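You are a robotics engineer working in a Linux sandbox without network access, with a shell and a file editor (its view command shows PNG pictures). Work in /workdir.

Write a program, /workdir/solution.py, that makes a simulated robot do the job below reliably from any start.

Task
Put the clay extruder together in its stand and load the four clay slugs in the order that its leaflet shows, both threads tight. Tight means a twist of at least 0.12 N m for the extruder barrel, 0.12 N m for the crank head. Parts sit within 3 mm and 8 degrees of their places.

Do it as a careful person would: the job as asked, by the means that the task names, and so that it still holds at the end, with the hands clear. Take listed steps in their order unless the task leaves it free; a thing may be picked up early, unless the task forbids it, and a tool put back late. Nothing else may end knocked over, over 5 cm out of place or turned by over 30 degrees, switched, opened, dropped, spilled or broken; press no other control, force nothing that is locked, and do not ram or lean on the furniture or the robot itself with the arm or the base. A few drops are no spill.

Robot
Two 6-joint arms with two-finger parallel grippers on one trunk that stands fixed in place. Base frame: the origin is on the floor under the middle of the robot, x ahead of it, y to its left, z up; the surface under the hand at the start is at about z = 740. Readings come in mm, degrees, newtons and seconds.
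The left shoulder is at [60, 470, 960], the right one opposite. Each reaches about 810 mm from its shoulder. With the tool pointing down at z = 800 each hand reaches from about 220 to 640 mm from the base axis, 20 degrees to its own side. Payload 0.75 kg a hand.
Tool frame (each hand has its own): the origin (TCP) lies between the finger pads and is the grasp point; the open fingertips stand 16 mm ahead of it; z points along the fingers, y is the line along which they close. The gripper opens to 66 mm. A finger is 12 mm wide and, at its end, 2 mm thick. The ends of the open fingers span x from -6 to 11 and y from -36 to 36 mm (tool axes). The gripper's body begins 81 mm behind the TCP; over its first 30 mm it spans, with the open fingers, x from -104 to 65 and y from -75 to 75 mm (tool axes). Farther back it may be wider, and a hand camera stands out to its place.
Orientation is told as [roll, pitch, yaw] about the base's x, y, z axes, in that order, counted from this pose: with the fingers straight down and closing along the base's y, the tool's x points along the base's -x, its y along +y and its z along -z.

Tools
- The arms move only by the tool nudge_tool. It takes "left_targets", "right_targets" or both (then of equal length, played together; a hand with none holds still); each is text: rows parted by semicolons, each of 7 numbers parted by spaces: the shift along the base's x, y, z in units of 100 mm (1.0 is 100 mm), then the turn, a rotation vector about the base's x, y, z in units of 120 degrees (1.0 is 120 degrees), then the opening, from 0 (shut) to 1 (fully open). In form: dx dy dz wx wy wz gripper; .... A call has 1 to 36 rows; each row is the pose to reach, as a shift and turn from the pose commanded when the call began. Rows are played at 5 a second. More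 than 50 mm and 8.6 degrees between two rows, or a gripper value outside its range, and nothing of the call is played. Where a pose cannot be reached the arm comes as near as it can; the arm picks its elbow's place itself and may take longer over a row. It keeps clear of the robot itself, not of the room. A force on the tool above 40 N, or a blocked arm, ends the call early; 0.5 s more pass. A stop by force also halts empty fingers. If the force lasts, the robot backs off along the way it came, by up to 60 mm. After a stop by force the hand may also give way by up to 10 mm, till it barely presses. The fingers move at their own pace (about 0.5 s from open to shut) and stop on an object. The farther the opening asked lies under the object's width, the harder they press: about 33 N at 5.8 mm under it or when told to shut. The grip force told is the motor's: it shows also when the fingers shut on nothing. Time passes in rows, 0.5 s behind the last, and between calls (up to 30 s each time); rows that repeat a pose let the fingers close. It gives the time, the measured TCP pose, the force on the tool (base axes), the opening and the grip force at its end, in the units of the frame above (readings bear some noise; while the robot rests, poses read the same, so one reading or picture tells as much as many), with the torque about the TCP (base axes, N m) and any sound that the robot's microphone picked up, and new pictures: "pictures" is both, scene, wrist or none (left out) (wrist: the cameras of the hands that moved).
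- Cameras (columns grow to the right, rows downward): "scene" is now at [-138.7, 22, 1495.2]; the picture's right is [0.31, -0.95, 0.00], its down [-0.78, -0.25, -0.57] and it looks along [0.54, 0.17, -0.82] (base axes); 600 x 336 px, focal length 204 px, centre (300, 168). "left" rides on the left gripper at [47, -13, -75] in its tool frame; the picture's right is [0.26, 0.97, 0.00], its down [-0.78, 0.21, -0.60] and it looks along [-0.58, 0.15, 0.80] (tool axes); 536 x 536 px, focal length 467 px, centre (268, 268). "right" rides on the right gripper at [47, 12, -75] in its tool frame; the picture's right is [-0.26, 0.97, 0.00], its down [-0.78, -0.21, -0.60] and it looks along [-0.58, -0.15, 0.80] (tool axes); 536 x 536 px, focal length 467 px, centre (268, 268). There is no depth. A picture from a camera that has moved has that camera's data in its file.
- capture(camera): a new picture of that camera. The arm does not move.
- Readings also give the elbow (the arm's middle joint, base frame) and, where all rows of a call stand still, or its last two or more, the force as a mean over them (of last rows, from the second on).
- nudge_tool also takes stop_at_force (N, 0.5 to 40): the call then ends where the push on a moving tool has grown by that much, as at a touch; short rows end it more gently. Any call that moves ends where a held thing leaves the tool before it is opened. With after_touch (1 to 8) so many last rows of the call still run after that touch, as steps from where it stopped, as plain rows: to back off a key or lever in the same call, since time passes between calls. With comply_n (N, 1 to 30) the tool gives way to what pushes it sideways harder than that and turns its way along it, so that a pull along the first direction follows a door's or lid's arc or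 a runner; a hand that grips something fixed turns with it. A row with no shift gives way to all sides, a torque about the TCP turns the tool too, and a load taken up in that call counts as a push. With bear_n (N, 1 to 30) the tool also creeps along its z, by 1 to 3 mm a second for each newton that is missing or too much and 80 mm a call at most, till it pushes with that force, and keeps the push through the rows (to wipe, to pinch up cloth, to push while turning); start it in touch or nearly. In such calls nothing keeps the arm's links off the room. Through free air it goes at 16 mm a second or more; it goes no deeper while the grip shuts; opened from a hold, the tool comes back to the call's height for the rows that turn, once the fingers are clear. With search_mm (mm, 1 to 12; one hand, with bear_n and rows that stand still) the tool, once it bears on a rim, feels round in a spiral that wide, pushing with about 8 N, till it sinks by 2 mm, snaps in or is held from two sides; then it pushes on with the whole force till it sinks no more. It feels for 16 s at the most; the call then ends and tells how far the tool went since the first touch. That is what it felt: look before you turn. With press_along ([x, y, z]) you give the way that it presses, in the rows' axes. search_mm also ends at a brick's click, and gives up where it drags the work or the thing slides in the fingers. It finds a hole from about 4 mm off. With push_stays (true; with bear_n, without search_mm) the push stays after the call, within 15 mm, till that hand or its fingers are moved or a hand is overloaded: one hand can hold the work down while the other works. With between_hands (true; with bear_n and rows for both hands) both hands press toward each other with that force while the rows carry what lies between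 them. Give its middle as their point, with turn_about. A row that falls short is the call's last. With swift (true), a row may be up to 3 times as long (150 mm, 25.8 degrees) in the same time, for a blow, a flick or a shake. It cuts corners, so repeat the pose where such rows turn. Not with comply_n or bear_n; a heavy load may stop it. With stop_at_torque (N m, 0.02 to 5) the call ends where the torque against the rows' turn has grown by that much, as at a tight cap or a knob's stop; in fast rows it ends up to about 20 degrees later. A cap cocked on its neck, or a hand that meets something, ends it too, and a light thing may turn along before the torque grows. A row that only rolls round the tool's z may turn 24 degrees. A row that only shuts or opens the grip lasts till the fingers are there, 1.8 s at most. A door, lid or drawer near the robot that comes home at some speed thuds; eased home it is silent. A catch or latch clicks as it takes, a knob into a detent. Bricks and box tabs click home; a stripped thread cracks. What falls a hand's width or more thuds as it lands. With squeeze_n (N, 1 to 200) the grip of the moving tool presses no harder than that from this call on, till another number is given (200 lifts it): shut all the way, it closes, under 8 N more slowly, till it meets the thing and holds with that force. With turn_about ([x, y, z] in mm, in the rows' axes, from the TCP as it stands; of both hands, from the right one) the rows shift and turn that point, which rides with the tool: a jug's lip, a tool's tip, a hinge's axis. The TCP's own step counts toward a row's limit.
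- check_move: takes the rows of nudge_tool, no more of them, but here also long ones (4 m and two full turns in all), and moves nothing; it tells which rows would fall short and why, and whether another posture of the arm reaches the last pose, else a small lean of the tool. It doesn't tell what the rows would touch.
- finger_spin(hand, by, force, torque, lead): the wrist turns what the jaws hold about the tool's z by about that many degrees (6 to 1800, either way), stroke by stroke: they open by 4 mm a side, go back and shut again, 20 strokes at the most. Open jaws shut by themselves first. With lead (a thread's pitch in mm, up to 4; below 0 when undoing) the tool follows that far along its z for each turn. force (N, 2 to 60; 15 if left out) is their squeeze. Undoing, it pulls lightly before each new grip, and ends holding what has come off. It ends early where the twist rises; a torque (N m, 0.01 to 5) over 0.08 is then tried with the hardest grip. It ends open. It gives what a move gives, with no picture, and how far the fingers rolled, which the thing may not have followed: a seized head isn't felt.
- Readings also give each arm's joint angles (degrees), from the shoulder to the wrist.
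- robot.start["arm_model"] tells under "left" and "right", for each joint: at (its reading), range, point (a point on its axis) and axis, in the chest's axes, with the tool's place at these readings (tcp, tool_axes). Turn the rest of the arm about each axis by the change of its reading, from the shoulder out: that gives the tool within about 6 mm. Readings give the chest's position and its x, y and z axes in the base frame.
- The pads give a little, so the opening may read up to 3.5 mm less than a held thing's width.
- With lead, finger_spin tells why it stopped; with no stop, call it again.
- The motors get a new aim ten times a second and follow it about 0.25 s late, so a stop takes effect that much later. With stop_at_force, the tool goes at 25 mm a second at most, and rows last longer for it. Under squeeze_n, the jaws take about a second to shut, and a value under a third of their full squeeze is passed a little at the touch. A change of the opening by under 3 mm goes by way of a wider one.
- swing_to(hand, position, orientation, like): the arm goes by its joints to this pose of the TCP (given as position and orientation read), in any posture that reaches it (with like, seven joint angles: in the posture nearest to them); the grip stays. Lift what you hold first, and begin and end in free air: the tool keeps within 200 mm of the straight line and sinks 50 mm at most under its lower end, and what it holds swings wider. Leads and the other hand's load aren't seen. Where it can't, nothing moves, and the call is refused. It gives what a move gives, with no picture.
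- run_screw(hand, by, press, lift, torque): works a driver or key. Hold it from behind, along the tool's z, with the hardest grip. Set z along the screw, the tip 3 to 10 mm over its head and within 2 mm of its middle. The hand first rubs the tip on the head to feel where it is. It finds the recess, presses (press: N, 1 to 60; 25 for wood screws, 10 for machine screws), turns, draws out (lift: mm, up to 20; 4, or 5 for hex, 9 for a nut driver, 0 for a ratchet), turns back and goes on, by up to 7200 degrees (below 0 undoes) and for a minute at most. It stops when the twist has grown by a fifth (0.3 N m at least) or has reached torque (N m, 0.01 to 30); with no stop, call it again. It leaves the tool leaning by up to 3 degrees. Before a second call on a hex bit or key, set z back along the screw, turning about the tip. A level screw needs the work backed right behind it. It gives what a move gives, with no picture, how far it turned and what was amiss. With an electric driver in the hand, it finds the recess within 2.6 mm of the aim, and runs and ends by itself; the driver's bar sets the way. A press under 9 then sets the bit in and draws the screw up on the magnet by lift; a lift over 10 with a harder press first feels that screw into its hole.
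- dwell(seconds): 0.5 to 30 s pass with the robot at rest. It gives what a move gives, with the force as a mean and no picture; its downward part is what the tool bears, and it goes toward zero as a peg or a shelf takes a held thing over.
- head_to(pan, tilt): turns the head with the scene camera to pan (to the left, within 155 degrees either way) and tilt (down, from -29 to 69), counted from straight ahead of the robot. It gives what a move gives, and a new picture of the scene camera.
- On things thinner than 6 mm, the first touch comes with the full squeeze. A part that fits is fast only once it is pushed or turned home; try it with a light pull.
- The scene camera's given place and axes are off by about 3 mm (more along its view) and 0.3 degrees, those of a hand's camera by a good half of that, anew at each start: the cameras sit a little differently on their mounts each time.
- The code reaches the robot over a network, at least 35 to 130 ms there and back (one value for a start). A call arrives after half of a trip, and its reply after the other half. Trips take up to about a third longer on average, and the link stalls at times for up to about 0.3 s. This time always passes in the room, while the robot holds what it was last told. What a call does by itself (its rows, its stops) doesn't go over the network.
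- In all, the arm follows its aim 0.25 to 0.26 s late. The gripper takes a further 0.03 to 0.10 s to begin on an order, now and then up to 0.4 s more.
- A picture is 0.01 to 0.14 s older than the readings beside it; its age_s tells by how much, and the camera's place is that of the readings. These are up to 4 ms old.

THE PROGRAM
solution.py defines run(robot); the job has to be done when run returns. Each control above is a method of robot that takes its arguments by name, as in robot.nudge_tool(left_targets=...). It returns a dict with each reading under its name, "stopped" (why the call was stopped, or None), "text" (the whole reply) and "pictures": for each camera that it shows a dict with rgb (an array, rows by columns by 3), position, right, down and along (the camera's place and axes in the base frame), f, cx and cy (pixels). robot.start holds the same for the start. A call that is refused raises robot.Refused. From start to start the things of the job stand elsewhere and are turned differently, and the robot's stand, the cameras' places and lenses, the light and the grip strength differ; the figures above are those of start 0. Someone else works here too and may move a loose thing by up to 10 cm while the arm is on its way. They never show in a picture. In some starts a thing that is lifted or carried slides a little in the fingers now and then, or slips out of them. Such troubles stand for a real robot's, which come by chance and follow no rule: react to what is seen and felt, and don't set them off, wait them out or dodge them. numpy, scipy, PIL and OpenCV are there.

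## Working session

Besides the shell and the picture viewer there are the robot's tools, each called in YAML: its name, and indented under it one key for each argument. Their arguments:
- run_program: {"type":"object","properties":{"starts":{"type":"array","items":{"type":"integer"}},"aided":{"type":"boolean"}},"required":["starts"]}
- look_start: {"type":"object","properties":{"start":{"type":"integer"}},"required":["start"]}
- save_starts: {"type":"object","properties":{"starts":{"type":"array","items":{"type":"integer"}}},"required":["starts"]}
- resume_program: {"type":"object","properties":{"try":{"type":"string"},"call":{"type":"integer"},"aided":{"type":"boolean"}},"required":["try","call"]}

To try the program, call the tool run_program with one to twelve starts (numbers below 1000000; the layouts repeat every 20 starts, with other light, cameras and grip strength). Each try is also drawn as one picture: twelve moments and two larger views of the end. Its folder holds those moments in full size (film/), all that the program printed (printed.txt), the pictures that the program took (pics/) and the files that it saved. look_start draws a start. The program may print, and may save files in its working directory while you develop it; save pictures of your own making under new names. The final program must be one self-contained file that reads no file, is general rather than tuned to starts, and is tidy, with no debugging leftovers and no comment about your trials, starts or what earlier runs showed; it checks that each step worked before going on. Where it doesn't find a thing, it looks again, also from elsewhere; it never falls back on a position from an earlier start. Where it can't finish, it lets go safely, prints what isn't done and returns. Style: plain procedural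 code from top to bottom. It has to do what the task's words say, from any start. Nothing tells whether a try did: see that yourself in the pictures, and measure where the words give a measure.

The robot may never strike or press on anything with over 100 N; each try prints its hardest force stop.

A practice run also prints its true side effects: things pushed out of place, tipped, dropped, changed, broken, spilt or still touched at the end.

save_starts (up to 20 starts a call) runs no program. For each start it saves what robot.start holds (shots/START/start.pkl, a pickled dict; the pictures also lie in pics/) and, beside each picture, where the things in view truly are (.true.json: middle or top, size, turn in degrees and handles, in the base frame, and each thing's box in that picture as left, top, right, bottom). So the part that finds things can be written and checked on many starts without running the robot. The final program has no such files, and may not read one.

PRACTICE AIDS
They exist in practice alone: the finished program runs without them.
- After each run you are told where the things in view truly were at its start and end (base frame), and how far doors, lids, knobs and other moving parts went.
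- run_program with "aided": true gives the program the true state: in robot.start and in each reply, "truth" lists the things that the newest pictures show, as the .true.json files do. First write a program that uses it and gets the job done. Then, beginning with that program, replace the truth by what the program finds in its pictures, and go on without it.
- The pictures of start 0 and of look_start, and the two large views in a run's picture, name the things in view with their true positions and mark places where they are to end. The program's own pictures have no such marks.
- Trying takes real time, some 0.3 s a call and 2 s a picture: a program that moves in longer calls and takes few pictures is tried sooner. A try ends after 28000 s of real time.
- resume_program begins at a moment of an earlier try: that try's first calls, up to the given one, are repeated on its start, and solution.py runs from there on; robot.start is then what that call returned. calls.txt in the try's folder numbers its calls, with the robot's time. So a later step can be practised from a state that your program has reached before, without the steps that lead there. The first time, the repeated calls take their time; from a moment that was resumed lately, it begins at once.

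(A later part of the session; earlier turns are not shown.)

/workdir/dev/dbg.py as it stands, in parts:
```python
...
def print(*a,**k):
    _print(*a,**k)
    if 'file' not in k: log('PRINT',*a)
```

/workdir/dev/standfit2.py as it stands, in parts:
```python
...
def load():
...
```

run_program:
  starts: [221,229,237,238]

```text
start 221: the program ran to its end; ended at 1258 s after 681 calls; force stops 0; side effects: none; picture: runs/037_start221/film.png
truly, at the start (base frame, mm): extruder nozzle middle [527.0, -43.0, 749.0], turned 36.0 degrees; die disc middle [482.0, -169.0, 757.0], turned -98.0 degrees; white clay slug middle [411.0, 117.0, 747.0], turned 113.0 degrees; pink clay slug middle [538.0, 204.0, 747.0], turned -50.0 degrees; brass piston middle [310.0, 95.0, 748.0], turned -106.0 degrees; extruder barrel middle [254.0, 104.0, 783.0], turned 131.0 degrees; crank head middle [513.0, 129.0, 779.0], turned 106.0 degrees; die rest middle [482.0, -169.0, 747.0], turned -98.0 degrees; extruder stand middle [425.0, -15.0, 765.0], turned -90.0 degrees; round yellow stone middle [430.0, -335.0, 745.0], turned -105.0 degrees; label middle [393.0, 323.0, 802.0], turned -90.0 degrees; purple teardrop stone middle [398.0, -384.0, 745.0], turned -115.0 degrees; small daisy stone middle [330.0, -382.0, 745.0], turned -70.0 degrees; square pink stone middle [465.0, -382.0, 745.0], turned -80.0 degrees; extruder leaflet middle [696.0, -32.0, 873.0], turned -98.0 degrees; label stand middle [395.0, 323.0, 771.0], turned -90.0 degrees
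truly, at the end (base frame, mm): extruder nozzle middle [425.0, -15.0, 791.0], turned 27.0 degrees; brass piston middle [425.0, -15.0, 858.0], turned -99.0 degrees; extruder barrel middle [425.0, -15.0, 833.0], turned -142.0 degrees; crank head middle [425.0, -15.0, 904.0], turned 35.0 degrees; label middle [393.0, 323.0, 802.0], turned -90.0 degrees; pink mailer right outer wall middle [343.0, 475.0, 741.0], turned to -0.0 degrees (shut 90.0, open 0.0); pink mailer right inner wall middle [343.0, 413.0, 741.0], turned to -0.0 degrees (shut 90.0, open 0.0); brass necklace middle [394.0, -540.0, 753.0], turned -90.0 degrees; pink mailer right front ear middle [265.0, 484.0, 741.0], turned to -0.0 degrees (shut 90.0, open 0.0); pink mailer right back ear middle [421.0, 484.0, 741.0], turned to 0.0 degrees (shut 90.0, open 0.0); small daisy stone middle [330.0, -382.0, 745.0], turned -70.0 degrees; setting pad middle [395.0, -540.0, 745.0], turned -90.0 degrees; purple teardrop stone middle [398.0, -384.0, 745.0], turned -115.0 degrees; label stand middle [395.0, 323.0, 771.0], turned -90.0 degrees; pink mailer middle [343.0, 585.0, 741.0], turned -90.0 degrees; pink mailer front wall middle [263.0, 585.0, 741.0], turned to 0.0 degrees (shut 90.0, open 0.0)
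truly, parts that move: pink mailer right outer wall turns from 90 (shut) to 0 (open) degrees: -0 at the start, -0 to -0 on the way, -0 at the end; pink mailer right wall top turns from 90 (shut) to 0 (open) degrees: -0 at the start, -0 to -0 on the way, -0 at the end; pink mailer right inner wall turns from 90 (shut) to 0 (open) degrees: -0 at the start, -0 to -0 on the way, -0 at the end; pink mailer right front ear turns from 90 (shut) to 0 (open) degrees: -0 at the start, -0 to -0 on the way, -0 at the end; pink mailer right back ear turns from 90 (shut) to 0 (open) degrees: 0 at the start, 0 to 0 on the way, 0 at the end; pink mailer right lid wing turns from 90 (shut) to 0 (open) degrees: 0 at the start, 0 to 0 on the way, 0 at the end; pink mailer front wall turns from 90 (shut) to 0 (open) degrees: 0 at the start, 0 to 0 on the way, 0 at the end; pink mailer back wall turns from 90 (shut) to 0 (open) degrees: -0 at the start, -0 to -0 on the way, -0 at the end
piston: the piston is no longer where it was
The extruder is put together and loaded, and both threads are tight.

start 229: the program ran to its end; ended at 1107 s after 576 calls; force stops 0; side effects: none; picture: runs/037_start229/film.png
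truly, at the start (base frame, mm): extruder nozzle middle [538.0, 118.0, 749.0], turned 51.0 degrees; die disc middle [540.0, -14.0, 757.0], turned -74.0 degrees; purple clay slug middle [370.0, 263.0, 747.0], turned -173.0 degrees; white clay slug middle [268.0, 174.0, 747.0], turned -45.0 degrees; black clay slug middle [556.0, 222.0, 747.0], turned 158.0 degrees; brass piston middle [336.0, 30.0, 748.0], turned 30.0 degrees; extruder barrel middle [341.0, -25.0, 783.0], turned 152.0 degrees; crank head middle [421.0, 242.0, 779.0], turned -178.0 degrees; extruder stand middle [425.0, 85.0, 765.0], turned -90.0 degrees; label middle [393.0, 423.0, 802.0], turned -90.0 degrees; die rest middle [540.0, -14.0, 747.0], turned -74.0 degrees; oval teal stone middle [365.0, -235.0, 745.0], turned -90.0 degrees; label stand middle [395.0, 423.0, 771.0], turned -90.0 degrees; round yellow stone middle [430.0, -235.0, 745.0], turned -105.0 degrees; small daisy stone middle [330.0, -282.0, 745.0], turned -70.0 degrees; purple teardrop stone middle [398.0, -284.0, 745.0], turned -115.0 degrees
truly, at the end (base frame, mm): extruder nozzle middle [425.0, 85.0, 791.0], turned 27.0 degrees; extruder barrel middle [425.0, 85.0, 833.0], turned 154.0 degrees; crank head middle [425.0, 85.0, 904.0], turned -138.0 degrees; label middle [393.0, 423.0, 802.0], turned -90.0 degrees; label stand middle [395.0, 423.0, 771.0], turned -90.0 degrees; brass necklace middle [394.0, -440.0, 753.0], turned -90.0 degrees; pink mailer right inner wall middle [343.0, 513.0, 741.0], turned to -0.0 degrees (shut 90.0, open 0.0); setting pad middle [395.0, -440.0, 745.0], turned -90.0 degrees; pink mailer right outer wall middle [343.0, 575.0, 741.0], turned to -0.0 degrees (shut 90.0, open 0.0);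 pink mailer right front ear middle [265.0, 584.0, 741.0], turned to -0.0 degrees (shut 90.0, open 0.0); pink mailer right back ear middle [421.0, 584.0, 741.0], turned to 0.0 degrees (shut 90.0, open 0.0); small daisy stone middle [330.0, -282.0, 745.0], turned -70.0 degrees; purple teardrop stone middle [398.0, -284.0, 745.0], turned -115.0 degrees; pink mailer right lid wing middle [503.0, 591.0, 741.0], turned to 0.0 degrees (shut 90.0, open 0.0); pink mailer middle [343.0, 685.0, 741.0], turned -90.0 degrees; pink mailer front wall middle [263.0, 685.0, 741.0], turned to 0.0 degrees (shut 90.0, open 0.0)
truly, parts that move: pink mailer right inner wall turns from 90 (shut) to 0 (open) degrees: -0 at the start, -0 to -0 on the way, -0 at the end; pink mailer right wall top turns from 90 (shut) to 0 (open) degrees: -0 at the start, -0 to -0 on the way, -0 at the end; pink mailer right outer wall turns from 90 (shut) to 0 (open) degrees: -0 at the start, -0 to -0 on the way, -0 at the end; pink mailer right front ear turns from 90 (shut) to 0 (open) degrees: -0 at the start, -0 to -0 on the way, -0 at the end; pink mailer right back ear turns from 90 (shut) to 0 (open) degrees: 0 at the start, 0 to 0 on the way, 0 at the end; pink mailer right lid wing turns from 90 (shut) to 0 (open) degrees: 0 at the start, 0 to 0 on the way, 0 at the end; pink mailer front wall turns from 90 (shut) to 0 (open) degrees: 0 at the start, 0 to 0 on the way, 0 at the end
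pink: the pink is no longer where it was
The extruder is put together and loaded, and both threads are tight.

start 237: the program ran to its end; ended at 1199 s after 614 calls; force stops 0; side effects: none; picture: runs/037_start237/film.png
truly, at the start (base frame, mm): extruder nozzle middle [284.0, -110.0, 749.0], turned 69.0 degrees; die disc middle [380.0, -232.0, 757.0], turned -109.0 degrees; purple clay slug middle [519.0, -51.0, 747.0], turned 174.0 degrees; white clay slug middle [478.0, 200.0, 747.0], turned -57.0 degrees; pink clay slug middle [334.0, 46.0, 747.0], turned -67.0 degrees; black clay slug middle [460.0, 117.0, 747.0], turned -64.0 degrees; brass piston middle [342.0, 146.0, 748.0], turned -1.0 degrees; extruder barrel middle [528.0, -93.0, 783.0], turned 1.0 degrees; crank head middle [415.0, 123.0, 779.0], turned -1.0 degrees; label middle [393.0, 323.0, 802.0], turned -90.0 degrees; label stand middle [395.0, 323.0, 771.0], turned -90.0 degrees; extruder stand middle [425.0, -15.0, 765.0], turned -90.0 degrees; die rest middle [380.0, -232.0, 747.0], turned -109.0 degrees; pink mailer right inner wall middle [343.0, 413.0, 741.0], turned to -0.0 degrees (shut 90.0, open 0.0); oval teal stone middle [365.0, -335.0, 745.0], turned -90.0 degrees; small daisy stone middle [330.0, -382.0, 745.0], turned -70.0 degrees
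truly, at the end (base frame, mm): extruder nozzle middle [425.0, -15.0, 791.0], turned 28.0 degrees; brass piston middle [424.0, -15.0, 858.0], turned -47.0 degrees; extruder barrel middle [425.0, -15.0, 833.0], turned 54.0 degrees; crank head middle [425.0, -15.0, 904.0], turned 37.0 degrees; label middle [393.0, 323.0, 802.0], turned -90.0 degrees; pink mailer right outer wall middle [343.0, 475.0, 741.0], turned to -0.0 degrees (shut 90.0, open 0.0); pink mailer right wall top middle [343.0, 444.0, 741.0], turned to -0.0 degrees (shut 90.0, open 0.0); brass necklace middle [394.0, -540.0, 753.0], turned -90.0 degrees; pink mailer right inner wall middle [343.0, 413.0, 741.0], turned to -0.0 degrees (shut 90.0, open 0.0); pink mailer right front ear middle [265.0, 484.0, 741.0], turned to -0.0 degrees (shut 90.0, open 0.0); small daisy stone middle [330.0, -382.0, 745.0], turned -70.0 degrees; setting pad middle [395.0, -540.0, 745.0], turned -90.0 degrees; pink mailer right back ear middle [421.0, 484.0, 741.0], turned to 0.0 degrees (shut 90.0, open 0.0); purple teardrop stone middle [398.0, -384.0, 745.0], turned -115.0 degrees; label stand middle [395.0, 323.0, 771.0], turned -90.0 degrees; pink mailer middle [343.0, 585.0, 741.0], turned -90.0 degrees
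truly, parts that move: pink mailer right inner wall turns from 90 (shut) to 0 (open) degrees: -0 at the start, -0 to -0 on the way, -0 at the end; pink mailer right outer wall turns from 90 (shut) to 0 (open) degrees: -0 at the start, -0 to -0 on the way, -0 at the end; pink mailer right front ear turns from 90 (shut) to 0 (open) degrees: -0 at the start, -0 to -0 on the way, -0 at the end; pink mailer right back ear turns from 90 (shut) to 0 (open) degrees: 0 at the start, 0 to 0 on the way, 0 at the end; pink mailer right wall top turns from 90 (shut) to 0 (open) degrees: -0 at the start, -0 to -0 on the way, -0 at the end; pink mailer front wall turns from 90 (shut) to 0 (open) degrees: 0 at the start, 0 to 0 on the way, 0 at the end; pink mailer back wall turns from 90 (shut) to 0 (open) degrees: -0 at the start, -0 to -0 on the way, -0 at the end
The extruder is put together and loaded, and both threads are tight.

start 238: the program ran to its end; ended at 1421 s after 713 calls; force stops 0; side effects: none; picture: runs/037_start238/film.png
truly, at the start (base frame, mm): extruder nozzle middle [549.0, -182.0, 749.0], turned -124.0 degrees; die disc middle [606.0, -36.0, 757.0], turned -101.0 degrees; purple clay slug middle [370.0, -64.0, 747.0], turned 85.0 degrees; white clay slug middle [408.0, 191.0, 747.0], turned 56.0 degrees; pink clay slug middle [322.0, 3.0, 747.0], turned 174.0 degrees; black clay slug middle [499.0, 194.0, 747.0], turned -72.0 degrees; brass piston middle [361.0, -126.0, 748.0], turned -28.0 degrees; extruder barrel middle [395.0, -235.0, 783.0], turned 67.0 degrees; crank head middle [555.0, 225.0, 779.0], turned 19.0 degrees; oval teal stone middle [415.0, -285.0, 745.0], turned -90.0 degrees; small daisy stone middle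 [380.0, -332.0, 745.0], turned -70.0 degrees; round yellow stone middle [480.0, -285.0, 745.0], turned -105.0 degrees; purple teardrop stone middle [448.0, -334.0, 745.0], turned -115.0 degrees; extruder stand middle [475.0, 35.0, 765.0], turned -90.0 degrees; square pink stone middle [515.0, -332.0, 745.0], turned -80.0 degrees; label middle [443.0, 373.0, 802.0], turned -90.0 degrees
truly, at the end (base frame, mm): extruder nozzle middle [475.0, 35.0, 791.0], turned -152.0 degrees; extruder barrel middle [475.0, 35.0, 833.0], turned 130.0 degrees; crank head middle [475.0, 35.0, 904.0], turned 43.0 degrees; label middle [443.0, 373.0, 802.0], turned -90.0 degrees; pink mailer right inner wall middle [393.0, 463.0, 741.0], turned to -0.0 degrees (shut 90.0, open 0.0); brass necklace middle [444.0, -490.0, 753.0], turned -90.0 degrees; pink mailer right wall top middle [393.0, 494.0, 741.0], turned to -0.0 degrees (shut 90.0, open 0.0); pink mailer right front ear middle [315.0, 534.0, 741.0], turned to -0.0 degrees (shut 90.0, open 0.0); pink mailer right outer wall middle [393.0, 525.0, 741.0], turned to -0.0 degrees (shut 90.0, open 0.0); setting pad middle [445.0, -490.0, 745.0], turned -90.0 degrees; label stand middle [445.0, 373.0, 771.0], turned -90.0 degrees; small daisy stone middle [380.0, -332.0, 745.0], turned -70.0 degrees; pink mailer right back ear middle [471.0, 534.0, 741.0], turned to 0.0 degrees (shut 90.0, open 0.0); pink mailer front wall middle [313.0, 635.0, 741.0], turned to 0.0 degrees (shut 90.0, open 0.0); purple teardrop stone middle [448.0, -334.0, 745.0], turned -115.0 degrees; pink mailer middle [393.0, 635.0, 741.0], turned -90.0 degrees
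truly, parts that move: pink mailer right inner wall turns from 90 (shut) to 0 (open) degrees: -0 at the start, -0 to -0 on the way, -0 at the end; pink mailer right front ear turns from 90 (shut) to 0 (open) degrees: -0 at the start, -0 to -0 on the way, -0 at the end; pink mailer right outer wall turns from 90 (shut) to 0 (open) degrees: -0 at the start, -0 to -0 on the way, -0 at the end; pink mailer right back ear turns from 90 (shut) to 0 (open) degrees: 0 at the start, 0 to 0 on the way, 0 at the end; pink mailer front wall turns from 90 (shut) to 0 (open) degrees: 0 at the start, 0 to 0 on the way, 0 at the end; pink mailer right wall top turns from 90 (shut) to 0 (open) degrees: -0 at the start, -0 to -0 on the way, -0 at the end
The extruder is put together and loaded, and both threads are tight.
```

```bash
cd /workdir; for n in purple white pink black piston; do echo -n "$n: "; grep -h -A5 "check_inside .* $n" runs/02[678]*/log.txt runs/037*/log.txt | grep rings | awk '{print $4}' | sort -n | head -12 | tr '\n' ' '; echo; done; grep -B5 -A3 " STOP nudge.*left the tool" runs/02[1-9]*/log.txt | grep -v TEXT | cut -c1-200 | head -40; f=$(ls shots/*/pics/*.true.json shots/*/*.true.json 2>/dev/null | head -1); python3 -c "
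import json;d=json.load(open('$f'));print(type(d), (d if isinstance(d,list) else list(d.items()))[:1])" | cut -c1-700
```

```text
purple: 0.42 0.46 0.47 0.48 0.51 0.51 0.53 0.53 0.53 0.56 0.58 0.58 
white: 0.47 0.55 0.56 0.57 0.58 0.61 0.62 0.62 0.63 0.63 0.64 0.64 
pink: 0.54 0.56 0.57 0.60 0.60 0.63 0.64 0.64 0.65 0.66 0.67 0.68 
black: 0.39 0.39 0.41 0.41 0.42 0.44 0.45 0.46 0.46 0.49 0.50 0.52 
piston: 0.36 0.38 0.39 0.41 0.42 0.43 0.45 0.46 0.48 0.49 0.49 0.51 
runs/021_start105/log.txt-1245 1737.8   fit fit_part share 0.94 n 257 p [417.   36.9 793.4] r [  0.4   0.2 123.4] sd [0.1 0.1 0.3 0.1 0.1 0. ] from [416.8  36.9 793.5]
runs/021_start105/log.txt-1248 1743.0   steer 2.5 4 1.4,0.1,-49.3/1.2 0.6,0.7,-4.1/1.0 -0.6,1.6,-4.2/0.7 1.5,-0.5,3.3/0.6 | lead [ 0.  -0.1  0.9  0.  -0.8 -0.8]
runs/021_start105/log.txt-1250 1745.4   steer 1.1 3.0 1.5,-0.5,-4.7/0.6 2.1,-1.3,0.9/0.7 0.3,0.6,-2.3/0.2 | lead [ 0.   0.   1.   0.1 -1.  -1. ]
runs/021_start105/log.txt-1251 1746.5   fingers 0 -> 28.8 29.5
runs/021_start105/log.txt-1251 1746.5   grip tcp [416.6  36.5 859.7] yaw -257.6 F [-5.5  6.   0.3] T 0.06 op 28.8
runs/021_start105/log.txt:1269 1765.2 STOP nudge_tool stopped in row 3 (left hand): the held thing left the tool; the commanded pose is now the measured one
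runs/021_start105/log.txt-1270 1766.0   twists -14 4 -3 -2 -11 -4 13 9 33 28 28 28 21 20 -10 12 8
runs/021_start105/log.txt-1270 1766.0 screw TROUBLE the left arm was stopped: stopped in row 3 (left hand): the held thing left the tool; the commanded pose is now the measured one
--
runs/021_start105/log.txt-2296 3016.9   fit fit_part share 0.93 n 261 p [416.6  37.  793.4] r [  0.6   0.  151.7] sd [0.1 0.1 0.3 0.1 0.1 0. ] from [416.9  36.7 793.1]
runs/021_start105/log.txt-2297 3019.2   steer 2.5 4 0.4,0.3,-46.0/1.0 1.6,-0.7,-2.5/1.1 | lead [ 0.   0.2 -0.1  0.  -0.1 -0.4]
runs/021_start105/log.txt-2299 3021.8   steer 1.1 3.0 1.6,-0.7,-10.5/1.1 1.9,-0.9,-2.0/0.6 0.7,0.5,0.7/0.6 | lead [ 0.   0.4 -0.2  0.  -0.1 -0.8]
runs/021_start105/log.txt-2300 3023.0   fingers 0 -> 28.7 29.7
runs/021_start105/log.txt-2300 3023.0   grip tcp [416.   36.4 856.6] yaw -257.9 F [ 18.4 -20.    4.2] T -0.07 op 28.7
runs/021_start105/log.txt:2319 3044.1 STOP nudge_tool stopped in row 3 (left hand): the held thing left the tool; the commanded pose is now the measured one
runs/021_start105/log.txt-2320 3044.8   twists -14 5 -4 -2 -10 -5 13 7 30 26 28 25 26 22 -6 9 -1 -19
runs/021_start105/log.txt-2320 3044.8 screw TROUBLE the left arm was stopped: stopped in row 3 (left hand): the held thing left the tool; the commanded pose is now the measured one
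--
runs/026_start149/log.txt- 231  480.4   fit fit_part share 0.93 n 262 p [424.   89.4 792.7] r [ -0.    0.7 170.1] sd [0.2 0.1 0.3 0.1 0.1 0. ] from [424.2  89.4 793.9]
runs/026_start149/log.txt- 232  483.4   steer 2.5 4 -0.1,0.6,-46.9/0.4 0.6,-0.3,-0.3/0.5 | lead [ 0.   0.1 -0.1 -0.   0.1 -0.1]
runs/026_start149/log.txt- 233  484.9   steer 1.1 3.0 0.6,-0.3,-8.3/0.5 -0.5,0.2,-1.2/0.1 | lead [ 0.   0.1 -0.1  0.   0.  -0.2]
runs/026_start149/log.txt- 234  486.1   fingers 0 -> 28.0 20.9
runs/026_start149/log.txt- 234  486.1   grip tcp [424.5  89.3 857.9] yaw -253.3 F [  9.  -10.    0.7] T 0.01 op 28.0
runs/026_start149/log.txt: 266  522.5 STOP nudge_tool stopped in row 3 (left hand): the held thing left the tool; the commanded pose is now the measured one
runs/026_start149/log.txt- 267  523.3   twists -1 0 -3 -2 -1 0 -1 0 -1 -1 -1 -1 2 13 9 23 22 34 30 39 31 26 26 27 4 17 12 20 16 13 3
runs/026_start149/log.txt- 267  523.3 screw TROUBLE the left arm was stopped: stopped in row 3 (left hand): the held thing left the tool; the commanded pose is now the measured one
--
runs/026_start150/log.txt- 237  487.0   fit fit_part share 0.95 n 272 p [413.6  88.1 792.6] r [ -0.    0.1 169.5] sd [0.1 0.1 0.2 0.1 0.1 0. ] from [414.1  88.1 794. ]
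runs/026_start150/log.txt- 238  489.7   steer 2.5 4 -0.7,1.4,-45.8/0.4 -0.6,0.4,1.4/0.2 | lead [-0.  -0.1  0.1 -0.  -0.   0. ]
runs/026_start150/log.txt- 239  491.3   steer 1.1 3.0 -0.6,0.4,-6.6/0.2 1.0,-0.4,0.0/0.5 | lead [-0.   0.  -0.   0.   0.  -0.1]
runs/026_start150/log.txt- 240  492.5   fingers 0 -> 28.8 20.8
runs/026_start150/log.txt- 240  492.5   grip tcp [412.9  88.4 856.7] yaw -254.4 F [-3.2  4.5  0.5] T 0.0 op 28.8
runs/026_start150/log.txt: 281  536.2 STOP nudge_tool stopped in row 1 (left hand): the held thing left the tool; the commanded pose is now the measured one
runs/026_start150/log.txt- 282  537.0   twists 4 7 3 6 3 3 9 2 1 7 8 15 11 14 12 23 21 24 21 27 24 28 24 22 18 26 22 20 15 23 18 3 11 28 23 30 27 16 13 6
runs/026_start150/log.txt- 282  537.0 screw TROUBLE the left arm was stopped: stopped in row 1 (left hand): the held thing left the tool; the commanded pose is now the measured one
--
runs/028_start166/log.txt-  38  117.5   steer 2.5 4 6.6,-3.0,-13.5/0.1 1.0,0.7,1.7/0.3 | lead [-0.  -0.1 -0.   0.  -0.  -0.1]
runs/028_start166/log.txt-  39  119.1   steer 1.1 1.3 3.9,-0.6,-5.7/0.3 0.3,-0.9,0.6/0.3 | lead [-0.  -0.1 -0.1  0.   0.1 -0.1]
runs/028_start166/log.txt-  40  120.4   fingers 0 -> 31.3 19.6
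runs/028_start166/log.txt-  42  123.3   fit measure_load share 0.96 n 244 p [ 2.   0.  15.8] r [ -40.6 -151.7    8.2] sd [0.1 0.1 0.2 0.3 0.2 0.4] from [ 2.8  0.  15.7]
<class 'dict'> [('time_s', 0.0)]
```

```bash
cd /workdir; ls; ls dev dev/src runs | head -150; wc -l dev/src/*.py; df -h . | tail -1
```

```text
dev
pics
runs
shots
solution.py
start0
view
dev:
an1.py
an10.py
an11.py
an12.py
an13.py
an14.py
an15.py
an16.py
an18.py
an18b.py
an19.py
an2.py
an20.py
an21.py
an22.py
an23.py
an24.py
an25.py
an26.py
an27.py
an3.py
an30.py
an31.py
an32.pkl
an32.py
an33.py
an34.py
an35.py
an36.py
an37.py
an38.py
an4.py
an40.py
an41.pkl
an41.py
an42.py
an43.py
an44.py
an5.py
an6.py
an7.py
an8.py
an9.py
build.py
calfit.py
calib.pkl
calls.py
cj.py
cl.py
crop.py
dbg.py
e1.py
e2.py
e3.py
e4.py
e_survey.py
ed.py
exp1.py
exp2.py
exp3.py
fing.py
fingerfit.py
kin.py
lg.sh
mont.py
ov.py
p30.py
p31.py
p32.py
p33.py
p34.py
p35.py
p36.py
p37.py
p38.py
partfit.py
partfit2.py
pics.py
plot.py
shapefit.py
show.py
src
src_v1
src_v2
src_v3
standfit.py
standfit2.py
standposes.pkl
t.py
t_leaf.py
t_plan.py
t_plan2.py
t_scene.py
t_spot.py
table.py
vis0.py
x_ck.py
x_drop.py
x_settle.py
zoom.py
zoom2.py

dev/src:
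00_head.py
10_parts.py
20_fit.py
25_spot.py
30_arm.py
35_clear.py
40_see.py
50_find.py
60_handle.py
65_check.py
70_screw.py
80_run.py

runs:
003_start0
004_start0
005_start11
006_start0
007_start12
007_start16
007_start18
007_start2
007_start3
007_start7
008_start0
008_start11
009_start11
010_start11
010_start2
011_start1
011_start4
011_start5
012_start0
012_start11
012_start2
013_start0
014_start0
015_start11
016_start3
016_start4
017_start11
017_start3
017_start4
018_start0
018_start11
018_start2
   96 dev/src/00_head.py
   61 dev/src/10_parts.py
  137 dev/src/20_fit.py
  140 dev/src/25_spot.py
  209 dev/src/30_arm.py
  112 dev/src/35_clear.py
  136 dev/src/40_see.py
  194 dev/src/50_find.py
  308 dev/src/60_handle.py
  105 dev/src/65_check.py
   92 dev/src/70_screw.py
   88 dev/src/80_run.py
 1678 total
/dev/vda        252G  4.8G   77G   6% /
```

```bash
cd /workdir/dev/src; cat 00_head.py 10_parts.py 20_fit.py
```

```text
"""Put the clay extruder together in its stand, load the slugs, and tighten both threads.

Lengths are in mm and angles in degrees. A pose is a rotation matrix R and a position p.
The arms are soft and their readings are off, so every target is measured with the hand's own
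camera, by fitting the known shapes to its picture, and the hand is then steered to it in small steps.
"""
import contextlib
import itertools

import cv2
import numpy as np
from scipy.spatial import ConvexHull
from scipy.spatial.transform import Rotation

TABLE = 740.0
UP = np.array([0.0, 0.0, 1.0])
DOWN = np.diag([-1.0, 1.0, -1.0])


class Trouble(Exception):
    """A step did not work."""


# ---------------------------------------------------------------- geometry

def turn(vector):
    """The rotation matrix of a rotation vector."""
    return cv2.Rodrigues(np.radians(np.asarray(vector, float)))[0]


def turn_of(matrix):
    """The rotation vector of a rotation matrix."""
    return Rotation.from_matrix(matrix).as_rotvec(degrees=True)


def heading(vector):
    return np.degrees(np.arctan2(vector[1], vector[0]))


def lean(R):
    """The angle between a frame's z axis and the vertical."""
    return np.degrees(np.arccos(np.clip(R[2, 2], -1, 1)))


def wrapped(angle, period=360.0):
    return (angle + period / 2) % period - period / 2


def pointing(yaw, tilt):
    """A tool orientation: fingers down, swung forward by tilt, then turned about the vertical by yaw."""
    return turn(UP * yaw) @ turn([0, -tilt, 0]) @ DOWN


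def loop(radius, z, sides=36):
    """A closed level polygon round the z axis; with six sides, its flats face along x."""
    angles = (np.arange(sides + 1) + 0.5) * 2 * np.pi / sides
    radius = radius / np.cos(np.pi / sides) if sides == 6 else radius
    return np.c_[radius * np.cos(angles), radius * np.sin(angles), np.full(sides + 1, float(z))]


def lathe(profile, sides=36):
    """The corners of a convex solid with this profile of (radius, height) pairs."""
    return np.vstack([loop(radius, z, sides)[:-1] for radius, z in profile])


def cylinder(radius, low, high, bevel=0.0, sides=36):
    """The corners of an upright cylinder or prism with bevelled ends."""
    return lathe([(radius - bevel, low), (radius, low + bevel), (radius, high - bevel), (radius - bevel, high)], sides)


def box(low, high, bevel=0.0):
    """The corners of a box with bevelled edges."""
    signs = np.array(list(itertools.product((-1, 1), repeat=3)))
    middle, half = (np.array(high) + low) / 2, (np.array(high) - low) / 2
    return np.vstack([middle + signs * (half - bevel + bevel * axis) for axis in np.eye(3)])


def make_shape(solids, creases=(), sunk=0.0):
    """A shape: convex solids, and lines on them that show as edges, up to `sunk` below their tops."""
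    lowered = [np.c_[points[:, :2], np.minimum(points[:, 2], points[:, 2].max() - sunk)] for points in solids]
    planes = [np.unique(ConvexHull(points).equations.round(4), axis=0) for points in lowered]
    return dict(solids=list(solids), creases=list(creases), planes=planes)


def placed(shape, R, p):
    return dict(solids=[points @ R.T + p for points in shape["solids"]],
                creases=[points @ R.T + p for points in shape["creases"]],
                planes=[np.c_[planes[:, :3] @ R.T, planes[:, 3] - planes[:, :3] @ R.T @ p] for planes in shape["planes"]])


def raised(shape, z):
    return placed(shape, np.eye(3), UP * z)


def joined(shapes):
    return {key: [item for shape in shapes for item in shape[key]] for key in ("solids", "creases", "planes")}


# ---------------------------------------------------------------- the things of the job

STAND = make_shape([box([-54.6, -75, -1.1], [54.6, 75, 13.9], 1.4), lathe([(23.1, 35.8), (23.1, 50.75)], 6),
                    box([22, -14, 13], [46.6, 14, 51], 2)],
                   [loop(17.85, 50.75, 6), loop(16.4, 49.6, 6), loop(23.1, 50.75, 6)], 1.6)
NOZZLE = make_shape([cylinder(15.87, 0, 18, 0.9, 6)], [loop(13.05, 16.7), loop(14.3, 18), loop(7.2, 0)], 1.5)
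DIE = make_shape([cylinder(12.3, 0, 4, 0.7)], [loop(2.7, 4, 4)], 0.5)
BARREL = make_shape([cylinder(12.6, 0, 85, 0.7), cylinder(14.9, 50.2, 68.6)], [loop(11.2, 85), loop(14.9, 68.6)], 1.0)
SLUG = make_shape([cylinder(9.2, 0, 15, 1.2)], [loop(9.1, 13.9)], 0.7)
PISTON = make_shape([cylinder(9.3, 0, 16, 1.0)], [loop(8.4, 16)], 1.2)
CRANK = make_shape([cylinder(16.87, 0, 18.2, 1.0), cylinder(3.95, 17, 70, 0, 16), cylinder(6.4, 66.4, 79.4, 0.8, 20)]
                   + [cylinder(*size)[:, [0, 2, 1]] + UP * 73 for size in
                      ((2.65, -30, 30, 0, 12), (4.8, 27.6, 37, 1, 16), (4.8, -37, -27.6, 1, 16))])

# The leaflet's frame has its origin in the middle of its foot. A place on it is (0, to the left, up the page).
PAGE = turn([0, 30, 0])
LEAFLET = make_shape([box([0, -210, 2], [1, 210, 305]) @ PAGE.T],
                     [np.array([[0, -106, 17], [0, -197, 17], [0, -197, 84], [0, -106, 84], [0, -106, 17]]) @ PAGE.T])
SLUG_ICONS = [(0, left, 175) for left in (110, 10, -90, -190)]

# Colours as tints: the logarithms of red to green, blue to green and brightness, against the background.
TINTS = dict(purple=(0.24, 0.73, -0.2), pink=(0.8, 0.5, -0.12), white=(0.09, 0.08, 0.3), black=(0, 0.03, -0.5),
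             brass=(0.21, -0.47, -0.22), blue=(-0.48, 0.52, -0.4), brown=(0.31, -0.08, -0.33), teal=(-0.09, 0.06, -0.07),
             steel=(0.1, 0.11, 0))
SLUG_COLOURS = ("purple", "white", "pink", "black")

# What else may stand about: something small, and the neighbours' leaflets on both sides of the job's own.
SMALL_THING = cylinder(13, 0, 17)
NEIGHBOURS = make_shape([box([0, y, 0], [60, y + 500, 305]) @ PAGE.T for y in (-780, 280)])

# The block that carries the robot's arms hangs over the near edge of the table, and shades a strip of it.
BASE_EDGE, BASE_TOP, SHADE_EDGE = 172.0, 835.0, 220.0
BASE = make_shape([box([-200, -600, 0], [BASE_EDGE, 600, BASE_TOP])])

# marks: what shows from afar, as (colour or None for any, height, radius, weight).
# body: the height of the middle of its thickest piece. looks: the colours that this piece may seem to have.
# grip: the height on the part that goes between the pads, and where that lies in the tool's frame (x, z).
# twist: the same for screwing the part in. width: its width at the grip. squeeze and weight are in N.
# period: the pads may close along the part's x axis and at every multiple of this angle from it; 0 for any angle.
# entering: how deep it is lowered into the mouth, the least depth that shows it went in, and how hard it is pressed.
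# rest, seat: the height of its foot over the table when it is put in, and when it is home; loose parts have neither.
PARTS = {
    "nozzle": dict(shape=NOZZLE, height=18, width=32, grip=(10, 3, 16), period=60, squeeze=30, weight=0.2,
                   entering=(7.5, 4, 2), rest=42, seat=42, body=9, looks=["blue"], marks=[("blue", 11, 18, 1.0)]),
    "die": dict(shape=DIE, height=4, width=24.6, grip=(-0.3, 3, 16), period=0, squeeze=15, weight=0.1,
                entering=(0, 0, 0), body=2, looks=["steel", "white"], marks=[("brown", 3, 26, 1.6)]),
    "barrel": dict(shape=BARREL, height=85, width=25.2, grip=(24, 3, 10), twist=(59, 0, 5), period=0, squeeze=35,
                   weight=0.4, entering=(6, 2, 1), rest=55.5, seat=50.7, body=59, looks=["black"],
                   marks=[("black", 55, 14, 0.7), (None, 84, 12, 0.3), (None, 8, 13, 0.5), (None, -25, 10, -0.3)]),
    "piston": dict(shape=PISTON, height=16, width=18.6, grip=(8.5, 3, 16), period=0, squeeze=20, weight=0.3,
                   entering=(5.5, 2.5, 1), body=8, looks=["brass"], marks=[("brass", 9, 11, 1.0)]),
    "crank": dict(shape=CRANK, height=79, width=34, grip=(10, 3, 11), twist=(9, 0, 11), period=180, squeeze=35,
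                  weight=0.5, entering=(6, 2, 1), rest=130, seat=125.5, body=9, looks=["blue"],
                  marks=[("blue", 9, 18, 0.8), (None, 45, 5, 0.5), (None, 73, 8, 0.3)]),
}
PARTS.update({colour: dict(shape=SLUG, height=15, width=18.4, grip=(8, 3, 16), period=0, squeeze=12, weight=0.1,
                           entering=(5.5, 2.5, 1), body=7.5, looks=[colour], marks=[(colour, 9, 11, 1.0)])
              for colour in SLUG_COLOURS})
TALL_PARTS = ("crank", "barrel")


# ---------------------------------------------------------------- fitting shapes to pictures

def project(view, points):
    """Pixel coordinates of base-frame points."""
    local = (np.asarray(points, float) - view["p"]) @ view["R"]
    return local[..., :2] / np.maximum(local[..., 2:], 1.0) * view["f"] + view["c"]


def at_height(view, pixels, z):
    """The base-frame points at height z that lie behind these pixels."""
    flat = (np.asarray(pixels, float) - view["c"]) / view["f"]
    rays = np.concatenate([flat, np.ones_like(flat[..., :1])], -1) @ view["R"].T
    return view["p"] + rays * (z - view["p"][2]) / np.minimum(rays[..., 2:], -1e-3)


def sample(image, pixels):
    pixels = np.asarray(pixels, np.float32)
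    return cv2.remap(image, pixels[..., 0], pixels[..., 1], cv2.INTER_LINEAR, borderMode=cv2.BORDER_REPLICATE)


def visible(view, pixels):
    """Which pixels lie inside the picture and are not covered by the hand or its load."""
    rows, columns = view["covered"].shape
    u, v = np.round(pixels).astype(int).T
    inside = (u > 3) & (v > 3) & (u < columns - 4) & (v < rows - 4)
    return inside & (view["covered"][np.clip(v, 0, rows - 1), np.clip(u, 0, columns - 1)] == 0)


def outlines(view, shape, R, p):
    """The lines of a shape that may show as edges: each solid's silhouette, then the creases."""
    lines = []
    for points in shape["solids"]:
        order = cv2.convexHull(project(view, points @ R.T + p).astype(np.float32), returnPoints=False)[:, 0]
        lines.append(points[np.append(order, order[0])])
    return lines + shape["creases"]


def edge_points(view, shape, R, p, spacing=4.0):
    """Visible points along a shape's edges: in its own frame, in pixels, their normals, and their lines."""
    points, normals, owners = [], [], []
    for owner, line in enumerate(outlines(view, shape, R, p)):
        steps = np.diff(project(view, line @ R.T + p), axis=0)
        lengths = np.linalg.norm(steps, axis=1) + 1e-9
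        ends = np.cumsum(lengths)
        along = np.arange(spacing / 2, min(ends[-1], 4000.0), spacing)
        k = np.searchsorted(ends, along)
        points.append(line[k + 1] - (line[k + 1] - line[k]) * ((ends[k] - along) / lengths[k])[:, None])
        normals.append(steps[k][:, ::-1] * [1, -1] / lengths[k, None])
        owners.append(np.full(len(k), owner))
    points, normals, owners = np.vstack(points), np.vstack(normals), np.concatenate(owners)
    pixels = project(view, points @ R.T + p)
    keep = visible(view, pixels)
    points, pixels, normals, owners = points[keep], pixels[keep], normals[keep], owners[keep]
    to_eye = R.T @ (view["p"] - p) - points
    keep = np.ones(len(points), bool)
    for planes in shape["planes"]:
        facing = to_eye @ planes[:, :3].T
        cross = -(points @ planes[:, :3].T + planes[:, 3] + 0.15) / np.where(np.abs(facing) < 1e-9, 1e-9, facing)
        keep &= np.where(facing < 0, cross, 0).max(1).clip(0) >= np.where(facing >= 0, cross, 1).min(1)
    return points[keep], pixels[keep], normals[keep], owners[keep]


def edge_profiles(view, pixels, normals, reach):
    """Offsets along each normal, and how clear an edge lies at each of them (0 to 1)."""
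    offsets = np.arange(-reach - 1.5, reach + 1.6, 0.5)
    line = pixels[:, None] + offsets[None, :, None] * normals[:, None]
    sideways = normals[:, None, ::-1] * [1, -1]
    colour = sum(sample(view["smooth"], line + k * sideways) for k in (-1.5, 0.0, 1.5)) / 3
    change = np.linalg.norm(colour[:, 4:] - colour[:, :-4], axis=2)
    before, middle, after = change[:, :-2], change[:, 1:-1], change[:, 2:]
    peak = (middle >= before) & (middle > after)
    shift = 0.25 * (before - after) / np.minimum(before - 2 * middle + after, -1e-6)
    contrast = middle / (colour[:, 3:-3].mean(2) + 25)
    return offsets[3:-3] + np.where(peak, shift, 0), peak * contrast ** 2 / (contrast ** 2 + 0.12 ** 2)


def best_shift(view, pixels, normals, reach):
    """The shift in pixels that lays the most edge points on edges."""
    offsets, clear = edge_profiles(view, pixels, normals, int(reach * 1.5))
    clear = cv2.GaussianBlur(clear.astype(np.float32), (11, 1), 2.5)
    grid = np.arange(-reach, reach + 0.1, 1.5)
    shifts = np.stack(np.meshgrid(grid, grid), -1).reshape(-1, 2)
    index = np.round(shifts @ normals.T * 2 + (clear.shape[1] - 1) / 2).astype(int)
    score = clear[np.arange(len(pixels)), index.clip(0, clear.shape[1] - 1)].sum(1)
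    return shifts[np.argmax(score * (1 - 0.1 * (shifts ** 2).sum(1) / reach ** 2))]


def fit_shape(view, shape, R, p, spread, search=0):
    """Move a shape from the pose R, p until its edges lie on those of the picture.

    spread: how far the pose may be off (mm along, then degrees about, the base axes).
    search: how many pixels off it may be at first.
    Gives the pose, the share of edge points that met an edge, their number, and the covariance.
    """
    R_given, p_given = R, np.array(p, float)
    p = p_given.copy()
    spread = np.maximum(spread, 1e-3)
    prior = np.diag(1.0 / spread ** 2)
    result = dict(R=R, p=p, share=0.0, count=0, cov=np.linalg.inv(prior))
    for reach, widths in ((search, ()), (8, (4, 3, 2)), (5, (2, 1.5, 1)), (3, (1, 0.8, 0.7))):
        points, pixels, normals, _ = edge_points(view, shape, R, p)
        if len(points) < 12:
            return result
        if not widths:
            if reach:
                middle = R @ points.mean(0) + p
                slope = (project(view, middle + np.diag(spread[:3])) - project(view, middle)).T
                p = p + spread[:3] * (np.linalg.pinv(slope) @ best_shift(view, pixels, normals, reach))
            continue
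        offsets, clear = edge_profiles(view, pixels, normals, reach)
        for width in np.repeat(widths, 2):
            arms = points @ R.T
            local = (arms + p - view["p"]) @ view["R"]
            flat = local[:, :2] / local[:, 2:]
            moved = ((flat * view["f"] + view["c"] - pixels) * normals).sum(1)
            slope = np.c_[normals, -(flat * normals).sum(1)] * view["f"] / local[:, 2:] @ view["R"].T
            jacobian = np.c_[slope, np.radians(np.cross(arms, slope))]
            gaps = offsets - moved[:, None]
            match = clear * np.exp(-0.5 * (gaps / width) ** 2)
            total = match.sum(1) + 1e-9
            weight = total / (total + 0.25) / (4 * width ** 2)
            information = jacobian.T * weight @ jacobian + prior
            drift = np.r_[p - p_given, turn_of(R @ R_given.T)]
            step = np.linalg.solve(information, jacobian.T @ (weight * (match * gaps).sum(1) / total) - prior @ drift)
            R, p = turn(step[3:]) @ R, p + step[:3]
    met = (clear * (np.abs(gaps) < 1.3)).max(1)
    return dict(R=R, p=p, share=float(np.minimum(2 * met, 1).mean()), count=len(points), cov=np.linalg.inv(information))


def cover(view, shape, R, p, margin=5):
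    """Mark the part of the picture that a shape hides."""
    for points in shape["solids"]:
        hull = cv2.convexHull(project(view, points @ R.T + p).clip(-9000, 9000).astype(np.int32))
        cv2.fillConvexPoly(view["covered"], hull, 1)
        cv2.polylines(view["covered"], [hull], True, 1, 2 * margin)
```

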